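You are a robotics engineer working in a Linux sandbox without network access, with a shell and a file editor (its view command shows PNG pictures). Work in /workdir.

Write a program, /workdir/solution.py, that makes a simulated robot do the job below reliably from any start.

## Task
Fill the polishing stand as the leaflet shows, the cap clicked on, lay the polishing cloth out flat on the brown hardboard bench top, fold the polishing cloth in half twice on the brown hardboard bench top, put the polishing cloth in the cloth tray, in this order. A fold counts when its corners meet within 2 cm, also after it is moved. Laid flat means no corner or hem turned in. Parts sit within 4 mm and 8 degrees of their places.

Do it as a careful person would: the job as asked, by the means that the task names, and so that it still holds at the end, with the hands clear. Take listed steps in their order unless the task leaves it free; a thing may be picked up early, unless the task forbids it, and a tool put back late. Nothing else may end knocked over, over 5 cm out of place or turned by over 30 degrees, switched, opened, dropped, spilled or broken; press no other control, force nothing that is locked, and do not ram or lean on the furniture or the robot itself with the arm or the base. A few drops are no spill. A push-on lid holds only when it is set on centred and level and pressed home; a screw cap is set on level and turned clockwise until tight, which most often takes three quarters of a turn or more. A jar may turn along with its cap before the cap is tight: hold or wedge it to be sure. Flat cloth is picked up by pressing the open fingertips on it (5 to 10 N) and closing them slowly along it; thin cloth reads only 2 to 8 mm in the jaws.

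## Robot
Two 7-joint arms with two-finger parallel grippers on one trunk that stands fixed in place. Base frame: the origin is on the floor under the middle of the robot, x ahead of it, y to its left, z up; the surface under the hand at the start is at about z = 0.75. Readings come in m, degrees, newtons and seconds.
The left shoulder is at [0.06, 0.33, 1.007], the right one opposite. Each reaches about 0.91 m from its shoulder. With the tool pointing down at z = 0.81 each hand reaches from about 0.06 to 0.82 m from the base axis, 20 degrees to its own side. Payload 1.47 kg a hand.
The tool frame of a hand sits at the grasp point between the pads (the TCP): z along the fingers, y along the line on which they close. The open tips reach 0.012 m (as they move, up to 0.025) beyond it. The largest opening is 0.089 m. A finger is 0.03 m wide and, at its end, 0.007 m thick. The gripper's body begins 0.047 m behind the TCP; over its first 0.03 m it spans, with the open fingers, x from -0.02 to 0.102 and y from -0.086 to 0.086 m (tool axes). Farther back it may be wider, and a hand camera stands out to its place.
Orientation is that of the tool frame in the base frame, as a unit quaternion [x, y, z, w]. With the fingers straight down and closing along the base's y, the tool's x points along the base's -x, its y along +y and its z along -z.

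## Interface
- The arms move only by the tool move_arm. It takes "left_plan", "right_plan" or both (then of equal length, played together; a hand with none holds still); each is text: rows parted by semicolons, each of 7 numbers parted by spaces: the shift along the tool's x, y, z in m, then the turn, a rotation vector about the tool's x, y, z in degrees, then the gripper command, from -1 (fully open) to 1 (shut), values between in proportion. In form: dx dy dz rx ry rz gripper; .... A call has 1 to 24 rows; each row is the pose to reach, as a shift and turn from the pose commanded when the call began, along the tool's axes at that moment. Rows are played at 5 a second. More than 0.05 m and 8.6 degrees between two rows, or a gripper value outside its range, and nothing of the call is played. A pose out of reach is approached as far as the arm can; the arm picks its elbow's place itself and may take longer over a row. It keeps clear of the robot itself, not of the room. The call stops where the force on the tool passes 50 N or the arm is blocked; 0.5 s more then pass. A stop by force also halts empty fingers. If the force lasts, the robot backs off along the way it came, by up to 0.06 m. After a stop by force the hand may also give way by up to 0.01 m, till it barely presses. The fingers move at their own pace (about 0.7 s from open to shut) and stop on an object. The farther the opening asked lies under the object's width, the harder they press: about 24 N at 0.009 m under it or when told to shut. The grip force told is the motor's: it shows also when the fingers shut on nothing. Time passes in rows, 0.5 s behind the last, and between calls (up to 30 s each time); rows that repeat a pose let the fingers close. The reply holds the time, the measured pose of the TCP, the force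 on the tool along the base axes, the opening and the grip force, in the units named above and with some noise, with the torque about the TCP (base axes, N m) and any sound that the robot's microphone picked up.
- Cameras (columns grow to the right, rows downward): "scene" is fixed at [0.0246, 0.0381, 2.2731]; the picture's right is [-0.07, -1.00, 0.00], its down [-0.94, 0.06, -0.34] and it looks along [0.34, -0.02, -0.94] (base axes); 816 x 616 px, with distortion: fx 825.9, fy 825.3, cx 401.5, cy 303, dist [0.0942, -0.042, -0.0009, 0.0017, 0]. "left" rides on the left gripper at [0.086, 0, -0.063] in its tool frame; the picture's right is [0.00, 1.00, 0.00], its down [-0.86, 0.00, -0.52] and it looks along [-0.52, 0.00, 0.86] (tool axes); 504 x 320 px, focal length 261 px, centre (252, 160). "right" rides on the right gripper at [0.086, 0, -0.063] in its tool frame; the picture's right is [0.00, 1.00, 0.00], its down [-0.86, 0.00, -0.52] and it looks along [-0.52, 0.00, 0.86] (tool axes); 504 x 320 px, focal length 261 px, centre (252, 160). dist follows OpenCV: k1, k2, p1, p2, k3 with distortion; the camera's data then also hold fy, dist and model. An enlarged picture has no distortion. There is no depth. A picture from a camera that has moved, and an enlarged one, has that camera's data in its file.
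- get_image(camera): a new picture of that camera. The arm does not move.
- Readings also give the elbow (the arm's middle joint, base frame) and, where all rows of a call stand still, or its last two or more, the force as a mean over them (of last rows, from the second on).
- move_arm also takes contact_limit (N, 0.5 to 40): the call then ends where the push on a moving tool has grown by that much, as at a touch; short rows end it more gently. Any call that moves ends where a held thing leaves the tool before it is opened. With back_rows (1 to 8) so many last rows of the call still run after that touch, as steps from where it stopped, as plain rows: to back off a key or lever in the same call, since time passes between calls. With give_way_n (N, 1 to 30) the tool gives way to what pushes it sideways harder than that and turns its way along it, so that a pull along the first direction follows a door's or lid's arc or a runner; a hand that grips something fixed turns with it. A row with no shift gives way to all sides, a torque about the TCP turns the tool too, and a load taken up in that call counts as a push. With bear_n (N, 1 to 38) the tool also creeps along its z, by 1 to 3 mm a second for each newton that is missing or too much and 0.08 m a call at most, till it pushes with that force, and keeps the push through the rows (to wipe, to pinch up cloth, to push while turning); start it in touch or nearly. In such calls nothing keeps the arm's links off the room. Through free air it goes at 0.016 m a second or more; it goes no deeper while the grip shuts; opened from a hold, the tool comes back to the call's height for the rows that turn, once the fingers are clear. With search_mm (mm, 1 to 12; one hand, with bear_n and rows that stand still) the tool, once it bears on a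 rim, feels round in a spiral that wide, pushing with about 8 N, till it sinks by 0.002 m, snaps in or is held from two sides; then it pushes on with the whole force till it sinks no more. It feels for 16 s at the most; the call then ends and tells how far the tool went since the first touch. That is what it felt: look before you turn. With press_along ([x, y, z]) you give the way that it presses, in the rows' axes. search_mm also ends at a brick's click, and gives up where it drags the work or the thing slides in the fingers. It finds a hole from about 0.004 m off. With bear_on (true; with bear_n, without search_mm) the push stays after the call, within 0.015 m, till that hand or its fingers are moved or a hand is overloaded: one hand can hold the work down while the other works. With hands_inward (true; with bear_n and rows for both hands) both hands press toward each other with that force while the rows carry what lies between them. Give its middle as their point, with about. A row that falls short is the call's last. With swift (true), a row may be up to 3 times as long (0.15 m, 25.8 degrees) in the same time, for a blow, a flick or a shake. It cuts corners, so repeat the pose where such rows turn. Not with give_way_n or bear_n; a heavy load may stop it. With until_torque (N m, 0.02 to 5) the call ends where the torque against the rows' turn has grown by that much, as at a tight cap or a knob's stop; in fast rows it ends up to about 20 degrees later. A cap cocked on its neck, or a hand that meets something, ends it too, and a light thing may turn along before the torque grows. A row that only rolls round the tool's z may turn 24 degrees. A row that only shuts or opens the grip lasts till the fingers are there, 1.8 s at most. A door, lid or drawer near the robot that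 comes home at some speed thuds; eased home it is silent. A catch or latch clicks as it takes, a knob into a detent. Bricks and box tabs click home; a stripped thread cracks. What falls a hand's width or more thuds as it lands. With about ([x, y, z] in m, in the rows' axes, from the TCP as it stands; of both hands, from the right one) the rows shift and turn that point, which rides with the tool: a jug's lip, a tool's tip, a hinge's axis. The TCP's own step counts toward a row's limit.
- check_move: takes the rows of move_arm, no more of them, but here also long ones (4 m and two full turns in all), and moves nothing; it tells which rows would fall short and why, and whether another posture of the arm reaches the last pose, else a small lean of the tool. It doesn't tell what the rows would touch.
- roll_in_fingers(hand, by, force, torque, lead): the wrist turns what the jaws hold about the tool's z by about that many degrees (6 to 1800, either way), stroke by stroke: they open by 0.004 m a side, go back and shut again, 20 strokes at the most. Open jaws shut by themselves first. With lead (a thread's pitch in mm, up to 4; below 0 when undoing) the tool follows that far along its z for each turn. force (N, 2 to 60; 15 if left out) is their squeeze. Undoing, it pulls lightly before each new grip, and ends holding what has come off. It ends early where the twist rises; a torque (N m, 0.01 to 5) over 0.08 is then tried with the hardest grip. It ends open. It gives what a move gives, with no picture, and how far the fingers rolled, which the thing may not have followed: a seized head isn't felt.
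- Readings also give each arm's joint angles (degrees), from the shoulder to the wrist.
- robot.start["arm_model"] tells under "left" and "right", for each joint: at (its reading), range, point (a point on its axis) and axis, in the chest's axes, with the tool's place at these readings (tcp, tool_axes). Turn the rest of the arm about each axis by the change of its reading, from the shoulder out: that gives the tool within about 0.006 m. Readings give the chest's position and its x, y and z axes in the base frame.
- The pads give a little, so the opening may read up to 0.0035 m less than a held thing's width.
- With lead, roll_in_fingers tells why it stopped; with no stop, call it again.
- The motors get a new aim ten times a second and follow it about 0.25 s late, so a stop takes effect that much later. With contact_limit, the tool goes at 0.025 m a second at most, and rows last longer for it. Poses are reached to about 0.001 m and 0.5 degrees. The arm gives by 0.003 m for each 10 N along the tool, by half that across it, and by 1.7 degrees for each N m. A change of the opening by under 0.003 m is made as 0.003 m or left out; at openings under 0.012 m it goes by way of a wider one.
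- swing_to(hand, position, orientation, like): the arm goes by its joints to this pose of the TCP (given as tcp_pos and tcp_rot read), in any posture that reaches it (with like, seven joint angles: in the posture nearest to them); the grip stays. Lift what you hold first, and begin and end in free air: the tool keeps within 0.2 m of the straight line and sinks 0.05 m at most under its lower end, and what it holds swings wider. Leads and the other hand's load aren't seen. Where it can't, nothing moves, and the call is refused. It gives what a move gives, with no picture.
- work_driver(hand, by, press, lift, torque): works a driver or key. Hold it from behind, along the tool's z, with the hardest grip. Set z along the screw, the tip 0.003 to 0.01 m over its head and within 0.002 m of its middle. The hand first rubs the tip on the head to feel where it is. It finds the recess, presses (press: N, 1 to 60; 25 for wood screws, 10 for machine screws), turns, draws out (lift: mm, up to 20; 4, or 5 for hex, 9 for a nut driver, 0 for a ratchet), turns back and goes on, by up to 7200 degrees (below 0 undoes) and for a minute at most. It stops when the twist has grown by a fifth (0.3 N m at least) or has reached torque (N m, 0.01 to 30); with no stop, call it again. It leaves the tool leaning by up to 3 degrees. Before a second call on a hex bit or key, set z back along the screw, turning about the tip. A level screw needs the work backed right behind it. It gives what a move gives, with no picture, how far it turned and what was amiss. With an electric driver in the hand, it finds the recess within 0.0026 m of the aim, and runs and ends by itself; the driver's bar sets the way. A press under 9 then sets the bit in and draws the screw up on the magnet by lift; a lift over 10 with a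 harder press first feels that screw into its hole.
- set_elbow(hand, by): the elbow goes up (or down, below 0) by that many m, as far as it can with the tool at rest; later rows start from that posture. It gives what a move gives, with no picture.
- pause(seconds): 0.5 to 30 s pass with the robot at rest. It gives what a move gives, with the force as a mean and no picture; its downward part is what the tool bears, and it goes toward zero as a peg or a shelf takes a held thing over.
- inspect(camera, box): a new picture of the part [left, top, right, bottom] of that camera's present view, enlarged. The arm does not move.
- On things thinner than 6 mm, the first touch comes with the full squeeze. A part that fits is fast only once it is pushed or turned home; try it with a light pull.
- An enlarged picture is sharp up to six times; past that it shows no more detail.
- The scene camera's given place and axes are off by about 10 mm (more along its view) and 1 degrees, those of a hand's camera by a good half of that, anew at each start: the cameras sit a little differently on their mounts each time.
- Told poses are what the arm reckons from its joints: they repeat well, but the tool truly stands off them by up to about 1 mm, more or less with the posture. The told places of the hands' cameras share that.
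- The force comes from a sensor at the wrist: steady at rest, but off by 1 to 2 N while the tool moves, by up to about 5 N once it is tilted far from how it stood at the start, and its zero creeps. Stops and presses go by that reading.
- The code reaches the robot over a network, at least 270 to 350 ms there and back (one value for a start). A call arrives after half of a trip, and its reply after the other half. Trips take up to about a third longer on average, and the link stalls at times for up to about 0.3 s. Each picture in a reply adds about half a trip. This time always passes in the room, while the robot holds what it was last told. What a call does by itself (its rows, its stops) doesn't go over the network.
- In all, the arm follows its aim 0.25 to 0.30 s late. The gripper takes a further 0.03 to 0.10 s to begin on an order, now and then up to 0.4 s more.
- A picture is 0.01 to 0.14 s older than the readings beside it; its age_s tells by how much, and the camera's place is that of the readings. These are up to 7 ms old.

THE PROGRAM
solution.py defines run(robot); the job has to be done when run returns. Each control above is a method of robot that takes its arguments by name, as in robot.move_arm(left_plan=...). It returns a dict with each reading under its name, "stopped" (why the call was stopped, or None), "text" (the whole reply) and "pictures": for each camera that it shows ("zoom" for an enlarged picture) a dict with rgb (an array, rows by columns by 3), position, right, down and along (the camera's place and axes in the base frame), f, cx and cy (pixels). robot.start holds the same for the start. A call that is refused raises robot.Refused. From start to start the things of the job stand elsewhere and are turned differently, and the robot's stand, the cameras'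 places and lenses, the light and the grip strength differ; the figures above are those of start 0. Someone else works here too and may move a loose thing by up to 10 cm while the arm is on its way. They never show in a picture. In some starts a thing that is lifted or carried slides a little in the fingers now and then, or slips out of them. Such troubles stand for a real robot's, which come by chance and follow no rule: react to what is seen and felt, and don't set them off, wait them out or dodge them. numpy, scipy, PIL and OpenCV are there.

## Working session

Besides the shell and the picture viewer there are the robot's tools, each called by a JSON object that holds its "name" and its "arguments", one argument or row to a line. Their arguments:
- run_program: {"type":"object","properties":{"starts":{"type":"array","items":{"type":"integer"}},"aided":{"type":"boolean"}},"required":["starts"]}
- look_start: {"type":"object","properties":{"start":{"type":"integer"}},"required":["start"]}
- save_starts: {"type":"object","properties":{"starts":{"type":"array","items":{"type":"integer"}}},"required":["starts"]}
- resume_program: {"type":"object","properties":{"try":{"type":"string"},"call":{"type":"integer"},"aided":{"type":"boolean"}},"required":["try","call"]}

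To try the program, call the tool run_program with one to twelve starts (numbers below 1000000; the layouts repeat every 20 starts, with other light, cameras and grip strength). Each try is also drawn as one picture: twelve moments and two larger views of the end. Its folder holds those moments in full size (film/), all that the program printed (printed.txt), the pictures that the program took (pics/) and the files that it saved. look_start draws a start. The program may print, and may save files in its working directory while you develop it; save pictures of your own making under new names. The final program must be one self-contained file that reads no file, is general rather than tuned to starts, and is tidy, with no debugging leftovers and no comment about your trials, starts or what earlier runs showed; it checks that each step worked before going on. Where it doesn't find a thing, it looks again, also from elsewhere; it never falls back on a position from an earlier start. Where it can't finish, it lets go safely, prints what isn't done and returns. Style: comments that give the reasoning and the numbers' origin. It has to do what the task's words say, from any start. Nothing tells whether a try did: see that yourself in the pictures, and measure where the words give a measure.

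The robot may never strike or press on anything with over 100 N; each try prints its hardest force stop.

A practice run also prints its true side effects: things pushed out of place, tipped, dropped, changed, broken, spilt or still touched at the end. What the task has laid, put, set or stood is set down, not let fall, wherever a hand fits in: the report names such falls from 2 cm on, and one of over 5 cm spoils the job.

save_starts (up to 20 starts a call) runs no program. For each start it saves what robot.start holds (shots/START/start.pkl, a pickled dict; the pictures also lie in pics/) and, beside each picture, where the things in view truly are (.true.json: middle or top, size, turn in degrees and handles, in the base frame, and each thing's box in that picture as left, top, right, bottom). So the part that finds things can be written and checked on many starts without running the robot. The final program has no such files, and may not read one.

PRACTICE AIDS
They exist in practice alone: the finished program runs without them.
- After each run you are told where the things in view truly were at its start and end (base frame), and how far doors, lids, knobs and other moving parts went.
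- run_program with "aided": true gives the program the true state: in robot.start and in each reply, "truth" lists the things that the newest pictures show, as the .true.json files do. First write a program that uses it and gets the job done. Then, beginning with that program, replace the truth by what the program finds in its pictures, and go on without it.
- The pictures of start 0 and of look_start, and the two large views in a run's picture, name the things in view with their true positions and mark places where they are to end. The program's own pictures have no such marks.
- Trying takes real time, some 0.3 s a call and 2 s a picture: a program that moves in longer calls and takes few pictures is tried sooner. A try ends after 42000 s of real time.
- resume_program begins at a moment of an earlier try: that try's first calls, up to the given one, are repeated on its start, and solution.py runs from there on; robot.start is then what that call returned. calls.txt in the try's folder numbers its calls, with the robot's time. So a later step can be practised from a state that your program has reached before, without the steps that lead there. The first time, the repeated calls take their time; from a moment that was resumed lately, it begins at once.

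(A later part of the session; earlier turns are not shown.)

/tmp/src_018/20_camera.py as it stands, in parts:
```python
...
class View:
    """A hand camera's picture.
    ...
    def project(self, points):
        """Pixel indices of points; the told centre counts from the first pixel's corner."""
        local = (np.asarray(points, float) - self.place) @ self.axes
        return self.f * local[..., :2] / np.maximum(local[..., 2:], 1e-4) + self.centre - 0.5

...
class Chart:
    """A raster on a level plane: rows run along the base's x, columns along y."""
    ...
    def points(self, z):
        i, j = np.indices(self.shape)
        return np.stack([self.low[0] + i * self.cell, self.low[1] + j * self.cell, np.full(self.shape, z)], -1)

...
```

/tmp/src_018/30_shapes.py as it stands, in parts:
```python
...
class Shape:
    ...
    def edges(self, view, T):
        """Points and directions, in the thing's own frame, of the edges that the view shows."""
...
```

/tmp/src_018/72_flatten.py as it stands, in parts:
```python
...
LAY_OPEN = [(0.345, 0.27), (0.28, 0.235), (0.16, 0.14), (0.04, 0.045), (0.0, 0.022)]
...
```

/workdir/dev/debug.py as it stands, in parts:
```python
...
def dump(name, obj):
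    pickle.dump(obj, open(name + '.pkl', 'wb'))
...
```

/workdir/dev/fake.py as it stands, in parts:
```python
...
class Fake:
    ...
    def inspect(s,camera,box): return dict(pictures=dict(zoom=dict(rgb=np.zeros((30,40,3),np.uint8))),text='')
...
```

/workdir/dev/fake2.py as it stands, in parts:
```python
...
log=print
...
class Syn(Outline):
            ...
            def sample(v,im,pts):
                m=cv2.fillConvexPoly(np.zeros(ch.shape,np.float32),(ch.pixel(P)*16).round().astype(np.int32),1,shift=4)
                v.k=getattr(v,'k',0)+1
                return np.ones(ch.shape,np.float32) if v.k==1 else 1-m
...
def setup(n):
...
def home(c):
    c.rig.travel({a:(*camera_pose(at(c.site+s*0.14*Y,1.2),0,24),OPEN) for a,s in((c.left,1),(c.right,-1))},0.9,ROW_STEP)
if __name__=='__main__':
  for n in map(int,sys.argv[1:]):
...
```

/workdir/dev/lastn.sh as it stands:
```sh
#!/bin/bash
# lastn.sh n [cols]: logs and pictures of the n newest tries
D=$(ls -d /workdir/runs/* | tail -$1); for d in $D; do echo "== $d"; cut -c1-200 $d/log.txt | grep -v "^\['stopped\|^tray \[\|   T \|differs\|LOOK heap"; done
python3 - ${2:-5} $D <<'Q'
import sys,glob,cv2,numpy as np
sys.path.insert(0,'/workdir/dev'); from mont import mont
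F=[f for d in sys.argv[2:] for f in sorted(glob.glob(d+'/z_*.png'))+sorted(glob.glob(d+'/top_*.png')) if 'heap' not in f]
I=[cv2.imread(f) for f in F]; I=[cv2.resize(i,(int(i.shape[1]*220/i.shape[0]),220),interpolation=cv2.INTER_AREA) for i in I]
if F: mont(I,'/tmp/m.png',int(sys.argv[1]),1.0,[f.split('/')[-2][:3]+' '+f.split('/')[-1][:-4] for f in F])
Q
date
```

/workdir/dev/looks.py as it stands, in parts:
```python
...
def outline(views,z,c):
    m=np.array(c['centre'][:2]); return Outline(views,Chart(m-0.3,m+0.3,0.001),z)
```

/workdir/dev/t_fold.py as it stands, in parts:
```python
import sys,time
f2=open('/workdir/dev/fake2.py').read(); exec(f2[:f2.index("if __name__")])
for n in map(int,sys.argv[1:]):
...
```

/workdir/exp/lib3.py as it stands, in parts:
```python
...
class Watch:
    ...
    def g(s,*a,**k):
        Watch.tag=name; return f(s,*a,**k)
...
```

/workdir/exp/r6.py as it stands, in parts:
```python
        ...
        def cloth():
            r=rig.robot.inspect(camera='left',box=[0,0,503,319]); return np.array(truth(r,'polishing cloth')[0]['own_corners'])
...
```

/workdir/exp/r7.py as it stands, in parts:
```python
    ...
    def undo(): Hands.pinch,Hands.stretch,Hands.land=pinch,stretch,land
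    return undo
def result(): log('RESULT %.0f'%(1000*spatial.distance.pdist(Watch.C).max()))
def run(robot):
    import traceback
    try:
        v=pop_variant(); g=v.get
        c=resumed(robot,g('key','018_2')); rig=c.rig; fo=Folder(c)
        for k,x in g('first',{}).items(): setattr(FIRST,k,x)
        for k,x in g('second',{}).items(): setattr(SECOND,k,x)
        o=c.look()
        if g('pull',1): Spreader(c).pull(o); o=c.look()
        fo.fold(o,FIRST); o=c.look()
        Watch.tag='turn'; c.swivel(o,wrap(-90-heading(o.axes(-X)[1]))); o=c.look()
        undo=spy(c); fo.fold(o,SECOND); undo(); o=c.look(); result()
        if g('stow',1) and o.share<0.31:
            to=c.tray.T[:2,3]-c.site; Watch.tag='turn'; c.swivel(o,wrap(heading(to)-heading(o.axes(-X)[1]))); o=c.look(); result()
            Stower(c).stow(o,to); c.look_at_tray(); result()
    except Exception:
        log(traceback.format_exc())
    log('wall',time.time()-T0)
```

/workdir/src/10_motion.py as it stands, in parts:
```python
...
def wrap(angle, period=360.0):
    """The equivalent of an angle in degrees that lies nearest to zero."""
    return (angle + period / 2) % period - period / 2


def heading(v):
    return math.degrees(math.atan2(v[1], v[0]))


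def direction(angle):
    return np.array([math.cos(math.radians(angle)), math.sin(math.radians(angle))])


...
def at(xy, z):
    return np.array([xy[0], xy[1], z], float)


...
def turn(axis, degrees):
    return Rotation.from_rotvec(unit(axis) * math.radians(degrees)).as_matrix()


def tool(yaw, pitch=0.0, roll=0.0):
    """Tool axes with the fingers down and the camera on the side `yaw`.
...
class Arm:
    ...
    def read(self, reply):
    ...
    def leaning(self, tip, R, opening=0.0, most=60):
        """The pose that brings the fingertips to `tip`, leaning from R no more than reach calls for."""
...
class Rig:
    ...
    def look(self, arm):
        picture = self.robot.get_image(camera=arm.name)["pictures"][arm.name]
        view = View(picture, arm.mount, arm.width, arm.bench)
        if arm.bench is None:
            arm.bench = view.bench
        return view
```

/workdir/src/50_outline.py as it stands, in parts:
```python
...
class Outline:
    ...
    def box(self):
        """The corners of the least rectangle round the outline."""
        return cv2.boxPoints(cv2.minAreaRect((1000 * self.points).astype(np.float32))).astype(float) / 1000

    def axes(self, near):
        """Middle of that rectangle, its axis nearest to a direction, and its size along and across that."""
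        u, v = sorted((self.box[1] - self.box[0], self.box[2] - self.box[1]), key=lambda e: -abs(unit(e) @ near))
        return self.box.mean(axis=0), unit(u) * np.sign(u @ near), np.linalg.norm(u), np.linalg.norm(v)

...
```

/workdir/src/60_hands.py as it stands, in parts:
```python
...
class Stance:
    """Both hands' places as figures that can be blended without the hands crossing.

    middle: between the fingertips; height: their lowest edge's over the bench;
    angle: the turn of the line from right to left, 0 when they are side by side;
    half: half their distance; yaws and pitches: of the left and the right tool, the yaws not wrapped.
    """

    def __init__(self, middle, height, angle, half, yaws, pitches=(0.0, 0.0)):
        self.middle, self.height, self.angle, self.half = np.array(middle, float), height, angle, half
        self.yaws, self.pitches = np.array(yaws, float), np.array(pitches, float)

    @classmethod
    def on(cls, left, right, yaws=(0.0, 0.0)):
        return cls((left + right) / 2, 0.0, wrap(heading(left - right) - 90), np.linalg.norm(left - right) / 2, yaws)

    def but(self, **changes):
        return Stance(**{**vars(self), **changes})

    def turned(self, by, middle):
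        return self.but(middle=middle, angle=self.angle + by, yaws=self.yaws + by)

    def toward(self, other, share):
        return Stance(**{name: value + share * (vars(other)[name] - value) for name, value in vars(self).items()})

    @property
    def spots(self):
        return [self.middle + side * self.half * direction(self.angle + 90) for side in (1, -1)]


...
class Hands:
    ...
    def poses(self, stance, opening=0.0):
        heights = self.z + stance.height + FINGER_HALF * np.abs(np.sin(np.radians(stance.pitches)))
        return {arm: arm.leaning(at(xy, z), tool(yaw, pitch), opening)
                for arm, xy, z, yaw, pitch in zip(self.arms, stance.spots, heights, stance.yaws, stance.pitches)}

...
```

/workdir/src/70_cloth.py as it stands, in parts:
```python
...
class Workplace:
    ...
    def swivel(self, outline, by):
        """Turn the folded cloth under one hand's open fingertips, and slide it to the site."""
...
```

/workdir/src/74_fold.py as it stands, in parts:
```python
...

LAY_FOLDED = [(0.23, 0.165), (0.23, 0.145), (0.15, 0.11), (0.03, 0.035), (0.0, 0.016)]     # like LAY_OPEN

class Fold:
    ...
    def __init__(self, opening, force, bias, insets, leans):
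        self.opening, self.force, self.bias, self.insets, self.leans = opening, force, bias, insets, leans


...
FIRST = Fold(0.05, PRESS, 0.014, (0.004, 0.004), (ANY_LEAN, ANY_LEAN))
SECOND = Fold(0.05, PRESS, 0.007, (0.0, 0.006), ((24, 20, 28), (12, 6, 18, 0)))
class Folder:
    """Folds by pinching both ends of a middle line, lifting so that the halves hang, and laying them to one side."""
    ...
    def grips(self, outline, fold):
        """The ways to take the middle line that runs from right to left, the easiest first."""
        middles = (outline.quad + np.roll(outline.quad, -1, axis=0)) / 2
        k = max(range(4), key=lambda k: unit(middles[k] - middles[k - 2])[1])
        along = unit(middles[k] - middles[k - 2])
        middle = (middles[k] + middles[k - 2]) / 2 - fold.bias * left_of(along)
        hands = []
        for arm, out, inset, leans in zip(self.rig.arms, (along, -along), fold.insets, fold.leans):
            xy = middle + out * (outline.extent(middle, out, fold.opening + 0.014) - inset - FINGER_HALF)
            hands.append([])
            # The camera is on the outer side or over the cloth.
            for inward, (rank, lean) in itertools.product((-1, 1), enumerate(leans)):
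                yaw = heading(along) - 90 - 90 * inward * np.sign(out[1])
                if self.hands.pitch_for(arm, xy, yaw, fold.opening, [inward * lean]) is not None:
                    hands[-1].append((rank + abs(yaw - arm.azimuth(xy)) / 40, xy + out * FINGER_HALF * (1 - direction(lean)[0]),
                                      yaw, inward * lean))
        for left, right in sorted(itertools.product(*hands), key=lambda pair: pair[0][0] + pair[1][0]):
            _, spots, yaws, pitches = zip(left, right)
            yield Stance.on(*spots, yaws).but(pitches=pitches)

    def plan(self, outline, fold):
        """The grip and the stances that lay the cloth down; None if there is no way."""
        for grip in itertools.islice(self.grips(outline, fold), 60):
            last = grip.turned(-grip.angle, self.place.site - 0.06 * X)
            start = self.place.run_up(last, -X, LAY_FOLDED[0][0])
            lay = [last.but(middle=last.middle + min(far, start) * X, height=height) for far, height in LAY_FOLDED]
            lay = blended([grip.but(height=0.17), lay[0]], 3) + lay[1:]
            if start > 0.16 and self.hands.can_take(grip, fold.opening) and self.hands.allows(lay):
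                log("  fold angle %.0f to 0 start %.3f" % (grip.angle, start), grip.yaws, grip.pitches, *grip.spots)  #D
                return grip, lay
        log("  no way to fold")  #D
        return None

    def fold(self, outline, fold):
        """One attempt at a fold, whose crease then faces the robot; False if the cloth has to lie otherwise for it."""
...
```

View /tmp/m.png

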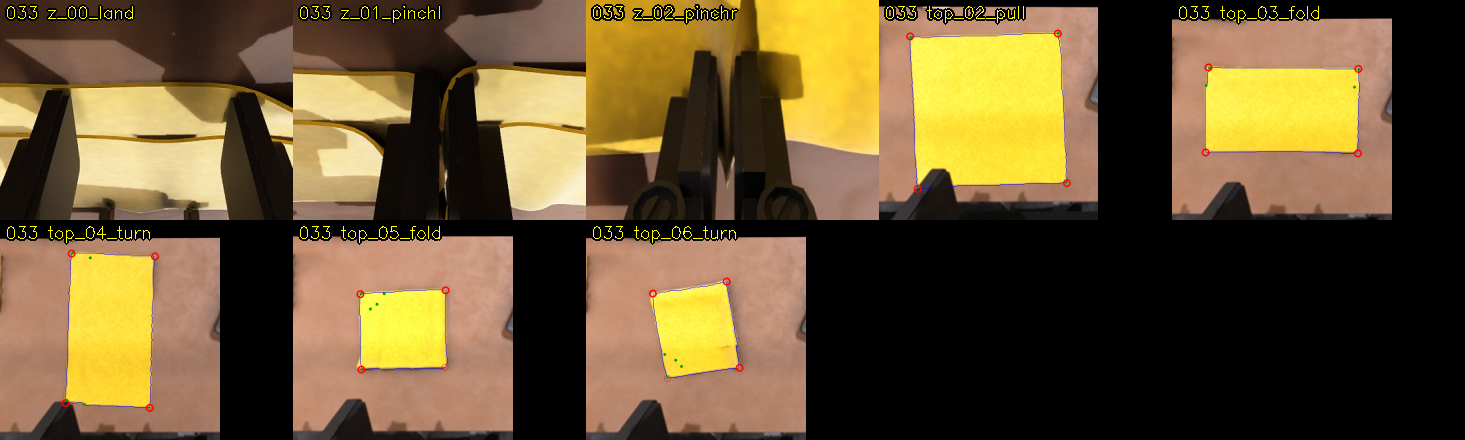

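```bash
cd /workdir && sed -n 1,135p src/20_camera.py
```

```text
# ----------------------------------------------------------------------------
# Pictures
# ----------------------------------------------------------------------------


# The hand camera in the tool frame, from the robot's description: its place,
# and its right, down and along axes as columns.
CAMERA_PLACE = np.array([0.0865, 0.0, -0.0633])
CAMERA_AXES = np.array([[0.0, -0.856, -0.517], [1.0, 0.0, 0.0], [0.0, -0.517, 0.856]])


class View:
    """A hand camera's picture.

    `mount` corrects the camera's told pose: a shift in m and a rotation
    vector in radians, both along the camera's own axes. `bench` is the
    bench's colour as this camera showed it before, if known.
    """

    def __init__(self, picture, mount=np.zeros(6), opening=OPEN, bench=None):
        self.rgb = np.ascontiguousarray(picture["rgb"], np.uint8)
        self.f, self.centre = float(picture["f"]), np.array([picture["cx"], picture["cy"]], float)
        self.told_place = np.array(picture["position"], float)
        axes = np.array([picture["right"], picture["down"], picture["along"]], float).T
        self.told_axes = Rotation.from_matrix(axes).as_matrix()
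        R = Rotation.from_matrix(self.told_axes @ CAMERA_AXES.T).as_matrix()
        self.tool = frame(self.told_place - R @ CAMERA_PLACE, R)
        self.opening, self.masks = opening, {}
        self.bench = bench_colour(self.rgb, bench)
        self.correct(mount)

    @cached_property
    def tone(self):
        """Log ratios of red and of blue to green, and log green, each less the bench's.

        Measured against the bench they hardly change with exposure or colour cast.
        """
        rgb = cv2.GaussianBlur(self.rgb.astype(np.float32), (0, 0), 0.7)
        r, g, b = cv2.split(np.log((rgb + 6) / (self.bench + 6)))
        return np.dstack([r - g, b - g, g])

    def mask(self, colour):
        if colour not in self.masks:
            self.masks[colour] = self.classify(colour)
        return self.masks[colour]

    def classify(self, colour):
        """1.0 where the picture has this colour; the bounds lie between the things' measured tones."""
        r, b, g = cv2.split(self.tone)
        yellowness = -(r + b)
        # In full sun red and green clip, and yellow shows only as a lack of blue.
        lit = self.rgb[..., :2].min(axis=2).astype(np.float32)
        pale = (lit > 240) * np.clip((lit - self.rgb[..., 2] - 12) / 30, 0, 1)
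        rules = {
            "bench": lambda: (np.hypot(r - 0.03, b + 0.02) < 0.14) & (yellowness < 0.1) & (g > -0.9) & (g < 0.3),
            "brown": lambda: (r > 0.11 - 0.1 * np.minimum(g, 0)) & (b > -0.11 - 0.85 * r),
            "white": lambda: (r < -0.12) & (b > 0.02) & (b < 0.36) & (yellowness < 0.2) & (g > -0.3),
            "green": lambda: (r < -0.52) & (b < 0.08),
            "blue": lambda: (r < -0.5) & (b > 0.22) & (yellowness > 0.03),
            "navy": lambda: (b > 0.33) & (yellowness < 0.03),
            "yellow": lambda: np.maximum((yellowness > 0.33) & (r > np.interp(g, [-0.3, 0], [-0.3, -0.42])), pale),
            "wood": lambda: (yellowness > 0.1) & (yellowness < 0.36) & (b < 0.07),
            "grey": lambda: (r < -0.15) & (b > 0.12) & (np.abs(yellowness) < 0.15) & (g < 0.25),
        }
        return rules[colour]().astype(np.float32)

    @cached_property
    def clear(self):
        """1.0 where the hand's own fingers do not hide the scene."""
        clear = np.ones(self.rgb.shape[:2], np.float32)
        for low, high in finger_boxes(self.opening):
            self.fill(clear, moved(self.tool, box_corners(low, high)), 0.0)
        return cv2.erode(clear, np.ones((5, 5), np.uint8))

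    def without(self, things):
        """A copy in which all that these things cover counts as unseen."""
        view = copy.copy(self)
        view.clear = self.clear.copy()
        for thing in things:
            if np.all((moved(thing.T, thing.shape.points) - self.place) @ self.axes[:, 2] > 0.01):
                view.clear *= 1 - cv2.dilate(thing.shape.silhouette(self, thing.T), np.ones((3, 3), np.uint8))
        return view

    def besides(self, colour):
        """A copy in which all of a colour counts as unseen."""
        view = copy.copy(self)
        view.clear = self.clear * (1 - cv2.dilate(self.mask(colour), np.ones((3, 3), np.uint8)))
        return view

    def fill(self, image, points, value):
        """Paint the convex outline of points in space."""
        pixels = np.clip(self.project(points), -5000, 5000)
        cv2.fillConvexPoly(image, cv2.convexHull(np.round(pixels * 8).astype(np.int32)), value, shift=3)
        return image

    def correct(self, mount):
        self.place = self.told_place + self.told_axes @ mount[:3]
        self.axes = self.told_axes @ Rotation.from_rotvec(mount[3:6]).as_matrix()

    def project(self, points):
        """Pixel indices of points; the told centre counts from the first pixel's corner."""
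        local = (np.asarray(points, float) - self.place) @ self.axes
        return self.f * local[..., :2] / np.maximum(local[..., 2:], 1e-4) + self.centre - 0.5

    def rays(self, pixels):
        flat = (np.asarray(pixels, float) + 0.5 - self.centre) / self.f
        return np.concatenate([flat, np.ones_like(flat[..., :1])], -1) @ self.axes.T

    def on_plane(self, pixels, z):
        rays = self.rays(pixels)
        return self.place + rays * ((z - self.place[2]) / np.minimum(rays[..., 2:], -1e-3))

    def sees(self, points, margin=2):
        """Which points are in the picture and not behind a finger."""
        uv = self.project(points)
        rows, columns = self.rgb.shape[:2]
        inside = ((uv[..., 0] >= margin) & (uv[..., 0] <= columns - 1 - margin)
                  & (uv[..., 1] >= margin) & (uv[..., 1] <= rows - 1 - margin))
        u, v = np.moveaxis(np.where(inside[..., None], uv, 0).round().astype(int), -1, 0)
        return inside & (self.clear[v, u] > 0)

    def sample(self, image, points):
        """Values of `image` where a 2-D array of points appears."""
        uv = self.project(points).astype(np.float32)
        return cv2.remap(image, uv[..., 0], uv[..., 1], cv2.INTER_LINEAR, borderMode=cv2.BORDER_CONSTANT)


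class Chart:
    """A raster on a level plane: rows run along the base's x, columns along y."""

    def __init__(self, low, high, cell):
        self.low, self.cell = np.array(low, float), cell
        self.shape = tuple(np.ceil((np.array(high) - self.low) / cell).astype(int) + 1)

    def points(self, z):
```

```bash
cd /workdir && cat > dev/ed.py <<'E'
def sub(f,a,b):
    f='/workdir/'+f; s=open(f).read(); assert a in s,(f,a[:60]); open(f,'w').write(s.replace(a,b,1))
def between(f,a,b,new):
    f='/workdir/'+f; s=open(f).read(); i=s.index(a); j=s.index(b,i) if b else len(s); open(f,'w').write(s[:i]+new+s[j:])
E
python3 - <<'E'
exec(open('/workdir/dev/ed.py').read())
f='src/60_hands.py'
sub(f,"pitches=(0.0, 0.0)):\n        self.middle, self.height, self.angle, self.half = np.array(middle, float), height, angle, half","pitches=(0.0, 0.0), trail=0.0):\n        self.middle, self.height, self.angle, self.half, self.trail = np.array(middle, float), height, angle, half, trail")
sub(f,"the yaws not wrapped.\n","the yaws not wrapped;\n    trail: how far both wrists lean toward the robot.\n")
sub(f,"        return {arm: arm.leaning(at(xy, z), tool(yaw, pitch), opening)","        trail = turn(at(direction(stance.angle - 90), 0), stance.trail)\n        return {arm: arm.leaning(at(xy, z), trail @ tool(yaw, pitch), opening)")
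f='src/74_fold.py'
sub(f,"LAY_FOLDED = [(0.23, 0.165), (0.23, 0.145), (0.15, 0.11), (0.03, 0.035), (0.0, 0.016)]     # like LAY_OPEN","LAY_FOLDED = [(0.23, 0.165, 0), (0.23, 0.145, 0), (0.15, 0.11, 0), (0.03, 0.035, 0), (0.0, 0.016, 0)]     # like LAY_OPEN")
sub(f,"self.insets, self.leans = opening, force, bias, insets, leans","self.insets, self.leans = opening, force, bias, insets, leans\n        self.lay = LAY_FOLDED")
sub(f,"-X, LAY_FOLDED[0][0])","-X, fold.lay[0][0])")
sub(f,"* X, height=height) for far, height in LAY_FOLDED]","* X, height=height, trail=trail)\n                   for far, height, trail in fold.lay]")
sub(f,"        for arm, out, inset, leans in zip(self.rig.arms, (along, -along), fold.insets, fold.leans):","        edges = np.roll(outline.quad, -1, axis=0) - outline.quad\n        for arm, out, edge, inset, leans in zip(self.rig.arms, (along, -along), (-edges[k], edges[k - 2]), fold.insets, fold.leans):")
sub(f,"yaw = heading(along) - 90 - 90 * inward","yaw = heading(edge) - 90 * inward")
sub(f,"            # The camera is on the outer side or over the cloth.","            # The fingers close along the edge, which lays its halves on each other even if the cloth lies\n            # a little skew. The camera is on the outer side or over the cloth.")
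s=open('exp/r7.py').read()
s=s.replace("def result():",'''def hem(c,o,tag):
    """rectified close-ups of the whole cloth"""
    rig=c.rig; ims=[]
    for a in rig.arms:
        v=rig.look(a); uv=v.project([at(p,c.z) for p in o.box]); lo,hi=uv.min(0)-6,uv.max(0)+6
        pic=rig.robot.inspect(camera=a.name,box=[int(max(0,lo[0])),int(max(0,lo[1])),int(min(503,hi[0])),int(min(319,hi[1]))])['pictures']['zoom']
        w=View(pic,a.mount,a.width,a.bench); ch=Chart(o.box.min(0)-0.015,o.box.max(0)+0.015,0.0005); ims.append(w.sample(w.rgb,ch.points(c.z+0.003))[::-1,::-1,::-1])
        dump('hem_%s_%s'%(tag,a.name),dict(pic=pic,mount=a.mount,bench=a.bench,z=c.z,C=Watch.C,box=o.box,points=o.points))
    cv2.imwrite('h_%s.png'%tag,np.hstack(ims))
def sd():
    C=Watch.C[:,:2]; i=0 if np.linalg.norm(C[0]-C[1])<np.linalg.norm(C[0]-C[3]) else 1
    log('  OFFSETS',((C[i]-C[i+1])*1000).round(),((C[i-1]-C[(i+2)%4])*1000).round())
def result():''')
s=s.replace("        fo.fold(o,FIRST); o=c.look()\n","        if g('one',1):\n            fo.fold(o,FIRST); o=c.look(); sd(); hem(c,o,'1')\n        if not g('two',1): return\n")
s=s.replace("        Watch.tag='turn'; c.swivel(o,wrap(-90-heading(o.axes(-X)[1]))); o=c.look()\n","        if g('one',1): Watch.tag='turn'; c.swivel(o,wrap(-90-heading(o.axes(-X)[1]))); o=c.look()\n")
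s=s.replace("undo(); o=c.look(); result()","undo(); o=c.look(); result(); hem(c,o,'2')").replace("g('pull',1)","g('pull',0)").replace("g('stow',1)","g('stow',0)")
open('exp/r7.py','w').write(s)
E
cat > /tmp/t.py <<'E'
import sys,time
f2=open('/workdir/dev/fake2.py').read(); exec(f2[:f2.index("if __name__")])
for n in map(int,sys.argv[1:]):
    print('=====',n); c=setup(n); home(c); fo=Folder(c)
    for T in (45,60):
      FIRST.lay=SECOND.lay=[(0.23,0.165,T),(0.23,0.14,T),(0.15,0.105,T),(0.07,0.06,T*0.7),(0.03,0.035,T*0.3),(0,0.016,0)]
      for o,f in((Syn(c.site,0.156,0.156,3),FIRST),(Syn(c.site,0.156,0.08,2),SECOND)): fo.plan(o,f)
E
python3 /tmp/t.py 2 4 6 7 | grep -v "^site\|^tray"
cat > dev/queue.txt <<'E'
first=dict(bias=0.0,lay=[(0.23,0.165,45),(0.23,0.14,45),(0.15,0.105,45),(0.07,0.06,32),(0.03,0.035,14),(0,0.016,0)]),two=0
first=dict(bias=0.014,lay=[(0.16,0.18,0),(0.16,0.15,0),(0.145,0.12,0),(0.10,0.085,0),(0.03,0.035,0),(0,0.016,0)]),two=0
E
python3 dev/build.py exp/lib3.py exp/lib4.py exp/r7.py; sed -i 's/if start > 0.16 and/if start > 0.15 and/' src/74_fold.py;  python3 dev/build.py exp/lib3.py exp/lib4.py exp/r7.py
```

```text
===== 2
  fold angle 3 to 0 start 0.230 [-86.98    92.9889] [0. 0.] [0.4518 0.1925] [ 0.4662 -0.0811]
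  fold angle 2 to 0 start 0.230 [92.0298 92.0297] [-24.  12.] [0.45   0.1215] [ 0.4539 -0.0041]
  fold angle 3 to 0 start 0.230 [-86.98    92.9889] [0. 0.] [0.4518 0.1925] [ 0.4662 -0.0811]
  fold angle 2 to 0 start 0.230 [92.0298 92.0297] [-24.  12.] [0.45   0.1215] [ 0.4539 -0.0041]
===== 4
  fold angle 3 to 0 start 0.230 [-86.98    92.9889] [0. 0.] [0.5518 0.2025] [ 0.5662 -0.0711]
  fold angle 2 to 0 start 0.230 [92.0298 92.0297] [-24.  12.] [0.55   0.1315] [0.5539 0.0059]
  fold angle 3 to 0 start 0.230 [-86.98    92.9889] [0. 0.] [0.5518 0.2025] [ 0.5662 -0.0711]
  fold angle 2 to 0 start 0.230 [92.0298 92.0297] [-24.  12.] [0.55   0.1315] [0.5539 0.0059]
===== 6
  fold angle 3 to 0 start 0.230 [93.02   92.9889] [0. 0.] [0.5318 0.3675] [0.5462 0.0939]
  fold angle 2 to 0 start 0.230 [92.0298 92.0297] [-24.  12.] [0.53   0.2965] [0.5339 0.1709]
  fold angle 3 to 0 start 0.230 [93.02   92.9889] [0. 0.] [0.5318 0.3675] [0.5462 0.0939]
  fold angle 2 to 0 start 0.230 [92.0298 92.0297] [-24.  12.] [0.53   0.2965] [0.5339 0.1709]
===== 7
  fold angle 3 to 0 start 0.230 [-86.98    92.9889] [0. 0.] [0.4518 0.3425] [0.4662 0.0689]
  fold angle 2 to 0 start 0.230 [92.0298 92.0297] [-24.  12.] [0.45   0.2715] [0.4539 0.1459]
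  fold angle 3 to 0 start 0.230 [-86.98    92.9889] [0. 0.] [0.4518 0.3425] [0.4662 0.0689]
  fold angle 2 to 0 start 0.230 [92.0298 92.0297] [-24.  12.] [0.45   0.2715] [0.4539 0.1459]
```

```bash
cd /workdir && cat dev/queue.txt && ls src exp dev && wc -l src/*
```

```text
first=dict(bias=0.0,lay=[(0.23,0.165,45),(0.23,0.14,45),(0.15,0.105,45),(0.07,0.06,32),(0.03,0.035,14),(0,0.016,0)]),two=0
first=dict(bias=0.014,lay=[(0.16,0.18,0),(0.16,0.15,0),(0.145,0.12,0),(0.10,0.085,0),(0.03,0.035,0),(0,0.016,0)]),two=0
dev:
build.py
debug.py
ed.py
fake.py
fake2.py
kin.py
last.sh
lastn.sh
layouts.pkl
load.py
looks.py
mont.py
pick.py
queue.txt
res.sh
seq.py
short.sh
state
state.py
t_cal.py
t_col.py
t_ears.py
t_fold.py
t_geo.py
t_geo2.py
t_grip.py
t_hold.py
t_ov.py
t_pairs.py
t_parts.py
t_reach.py
t_room.py
t_x.py
tops.sh

exp:
a1.py
c1.py
c2.py
e1.py
e2.py
e3.py
e4.py
e5.py
lib1.py
lib2.py
lib3.py
lib4.py
r1.py
r2.py
r3.py
r4.py
r5.py
r6.py
r7.py
w1.py

src:
10_motion.py
20_camera.py
30_shapes.py
35_bench.py
40_kit.py
42_fill.py
50_outline.py
60_hands.py
70_cloth.py
72_flatten.py
74_fold.py
76_stow.py
90_run.py
   441 src/10_motion.py
   301 src/20_camera.py
   268 src/30_shapes.py
    63 src/35_bench.py
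   221 src/40_kit.py
   373 src/42_fill.py
   140 src/50_outline.py
   178 src/60_hands.py
   181 src/70_cloth.py
   252 src/72_flatten.py
    95 src/74_fold.py
    75 src/76_stow.py
    74 src/90_run.py
  2662 total
```

{"name": "resume_program", "arguments": {
  "try": "018_start2",
  "call": 267,
  "aided": true
}}

```text
start 2: the program ran to its end; ended at 629 s after 22 calls; force stops 0; side effects: none; picture: runs/034_start2/film.png
truly, at the start (base frame, m): compound bar middle [0.384, 0.306, 0.78], turned 156.0 degrees; compound bar middle [0.293, 0.133, 0.78], turned -13.0 degrees; compound bar middle [0.417, 0.435, 0.78], turned -173.0 degrees; compound bar middle [0.439, 0.339, 0.78], turned 47.0 degrees; felt wheel middle [0.284, 0.351, 0.76], turned 2.0 degrees; felt wheel middle [0.262, 0.441, 0.76], turned 70.0 degrees; felt wheel middle [0.357, 0.238, 0.76], turned 174.0 degrees; felt wheel middle [0.421, 0.231, 0.76], turned 72.0 degrees; alloy polish middle [0.274, 0.597, 0.795], turned 76.0 degrees; polish cap middle [0.362, 0.391, 0.758], turned -22.0 degrees; polishing cloth middle [0.411, 0.026, 0.769], its own corners [[0.511, 0.065, 0.751], [0.498, -0.041, 0.751], [0.397, -0.094, 0.751], [0.267, 0.09, 0.751]], 34% lying open; brown hardboard bench top top [0.6, 0.06, 0.75], turned -90.0 degrees; polish tray top [0.493, -0.309, 0.754], turned -114.0 degrees; cloth tray middle [0.493, -0.309, 0.765], turned -114.0 degrees; polishing stand middle [0.535, 0.395, 0.769], turned -90.0 degrees; leaflet middle [0.741, 0.331, 0.883], turned -96.0 degrees
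truly, at the end (base frame, m): compound bar middle [0.572, 0.489, 0.788], turned 178.0 degrees; compound bar middle [0.571, 0.446, 0.788], turned 179.0 degrees; compound bar middle [0.57, 0.404, 0.788], turned -92.0 degrees; compound bar middle [0.569, 0.363, 0.788], turned 179.0 degrees; felt wheel middle [0.505, 0.482, 0.768], turned 10.0 degrees; felt wheel middle [0.5, 0.319, 0.768], turned 88.0 degrees; felt wheel middle [0.505, 0.428, 0.768], turned -173.0 degrees; felt wheel middle [0.503, 0.374, 0.768], turned 127.0 degrees; alloy polish middle [0.565, 0.313, 0.803], turned -35.0 degrees; polish cap middle [0.565, 0.313, 0.844], turned -35.0 degrees; polishing cloth middle [0.437, 0.055, 0.752], its own corners [[0.513, 0.215, 0.754], [0.511, -0.095, 0.753], [0.509, -0.103, 0.751], [0.509, 0.208, 0.751]], 51% lying open; brown hardboard bench top top [0.6, 0.06, 0.75], turned -90.0 degrees; polish tray top [0.493, -0.309, 0.754], turned -114.0 degrees; cloth tray middle [0.493, -0.309, 0.765], turned -114.0 degrees; polishing stand middle [0.538, 0.399, 0.769], turned -92.0 degrees
```

{"name": "resume_program", "arguments": {
  "try": "018_start2",
  "call": 267,
  "aided": true
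}}

```text
start 2: the program ran to its end; ended at 623 s after 21 calls; force stops 0; side effects: none; picture: runs/035_start2/film.png
truly, at the start (base frame, m): compound bar middle [0.384, 0.306, 0.78], turned 156.0 degrees; compound bar middle [0.293, 0.133, 0.78], turned -13.0 degrees; compound bar middle [0.417, 0.435, 0.78], turned -173.0 degrees; compound bar middle [0.439, 0.339, 0.78], turned 47.0 degrees; felt wheel middle [0.284, 0.351, 0.76], turned 2.0 degrees; felt wheel middle [0.262, 0.441, 0.76], turned 70.0 degrees; felt wheel middle [0.357, 0.238, 0.76], turned 174.0 degrees; felt wheel middle [0.421, 0.231, 0.76], turned 72.0 degrees; alloy polish middle [0.274, 0.597, 0.795], turned 76.0 degrees; polish cap middle [0.362, 0.391, 0.758], turned -22.0 degrees; polishing cloth middle [0.411, 0.026, 0.769], its own corners [[0.511, 0.065, 0.751], [0.498, -0.041, 0.751], [0.397, -0.094, 0.751], [0.267, 0.09, 0.751]], 34% lying open; brown hardboard bench top top [0.6, 0.06, 0.75], turned -90.0 degrees; polish tray top [0.493, -0.309, 0.754], turned -114.0 degrees; cloth tray middle [0.493, -0.309, 0.765], turned -114.0 degrees; polishing stand middle [0.535, 0.395, 0.769], turned -90.0 degrees; leaflet middle [0.741, 0.331, 0.883], turned -96.0 degrees
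truly, at the end (base frame, m): compound bar middle [0.572, 0.489, 0.788], turned 178.0 degrees; compound bar middle [0.571, 0.446, 0.788], turned 179.0 degrees; compound bar middle [0.57, 0.404, 0.788], turned -92.0 degrees; compound bar middle [0.569, 0.363, 0.788], turned 179.0 degrees; felt wheel middle [0.505, 0.482, 0.768], turned 10.0 degrees; felt wheel middle [0.5, 0.319, 0.768], turned 88.0 degrees; felt wheel middle [0.505, 0.428, 0.768], turned -173.0 degrees; felt wheel middle [0.503, 0.374, 0.768], turned 127.0 degrees; alloy polish middle [0.565, 0.313, 0.803], turned -35.0 degrees; polish cap middle [0.565, 0.313, 0.844], turned -35.0 degrees; polishing cloth middle [0.437, 0.056, 0.753], its own corners [[0.494, 0.217, 0.753], [0.493, -0.094, 0.753], [0.524, -0.103, 0.751], [0.523, 0.208, 0.758]], 55% lying open; brown hardboard bench top top [0.6, 0.06, 0.75], turned -90.0 degrees; polish tray top [0.493, -0.309, 0.754], turned -114.0 degrees; cloth tray middle [0.493, -0.309, 0.765], turned -114.0 degrees; polishing stand middle [0.538, 0.399, 0.769], turned -92.0 degrees
```

```bash
cd /workdir && bash dev/lastn.sh 2 5 2>&1 | tail -60; ls runs/034_start2 runs/035_start2
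```

```text
== /workdir/runs/034_start2
VARIANT first=dict(bias=0.0,lay=[(0.23,0.165,45),(0.23,0.14,45),(0.15,0.105,45),(0.07,0.06,32),(0.03,0.035,14),(0,0.016,0)]),two=0
  TRUE open 0.99 top 7 sides 310 312 307 316 diag 448 432 at [[154, 166, 1], [161, -144, 1], [-150, -163, 1], [-161, 144, 1]]
  fold angle 2 to 0 start 0.230 [-86.3354  93.5391] [0. 0.] [0.4102 0.1867] [ 0.4184 -0.0898]
   landed l h 1.2 F 9 r h 1.6 F 8
   pinch l w 2.3 r w 2.3
   lifted 0.0023 0.0023
   taut at 283 pull 0.5 w 2.3 2.3
   laid None 0.0023 0.0023
LOOK fold t=625 n=18 r=4 area 0.521 sides 319 161 314 159 diag 356 353 box 161 323 wav 7 whole True flat False flaws 1.3 1.6 1.1 1.1
  TRUE open 0.51 top 11 sides 310 8 311 9 diag 318 303 at [[80, 160, 4], [78, -150, 3], [76, -158, 1], [76, 153, 1]]
  OFFSETS [2. 8.] [4. 7.]
== /workdir/runs/035_start2
VARIANT first=dict(bias=0.014,lay=[(0.16,0.18,0),(0.16,0.15,0),(0.145,0.12,0),(0.10,0.085,0),(0.03,0.035,0),(0,0.016,0)]),two=0
  TRUE open 0.99 top 7 sides 310 312 307 316 diag 448 432 at [[154, 166, 1], [161, -144, 1], [-150, -163, 1], [-161, 144, 1]]
  fold angle 2 to 0 start 0.160 [-86.3354  93.5391] [0. 0.] [0.4242 0.1875] [ 0.4324 -0.0891]
   landed l h 1.1 F 9 r h 1.6 F 7
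   pinch l w 6.8 r w 5.6
   lifted 0.0023 0.0023
   taut at 284 pull 1.4 w 2.3 2.3
   laid None 0.0023 0.0023
LOOK fold t=619 n=17 r=4 area 0.551 sides 315 168 311 171 diag 361 350 box 171 323 wav 8 whole True flat False flaws 1.1 1.6 1.5 1.2
  TRUE open 0.55 top 20 sides 311 32 311 31 diag 321 304 at [[53, 161, 3], [52, -150, 3], [83, -159, 1], [82, 152, 8]]
  OFFSETS [-31.   9.] [-29.   9.]
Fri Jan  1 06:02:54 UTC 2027
runs/034_start2:
calls.txt
film
film.png
h_1.png
hem_1_left.pkl
hem_1_right.pkl
log.txt
pics
printed.txt
rec.pkl
solution.py
top_01_heap.png
top_02_fold.png

runs/035_start2:
calls.txt
film
film.png
h_1.png
hem_1_left.pkl
hem_1_right.pkl
log.txt
pics
printed.txt
rec.pkl
solution.py
top_01_heap.png
top_02_fold.png
```

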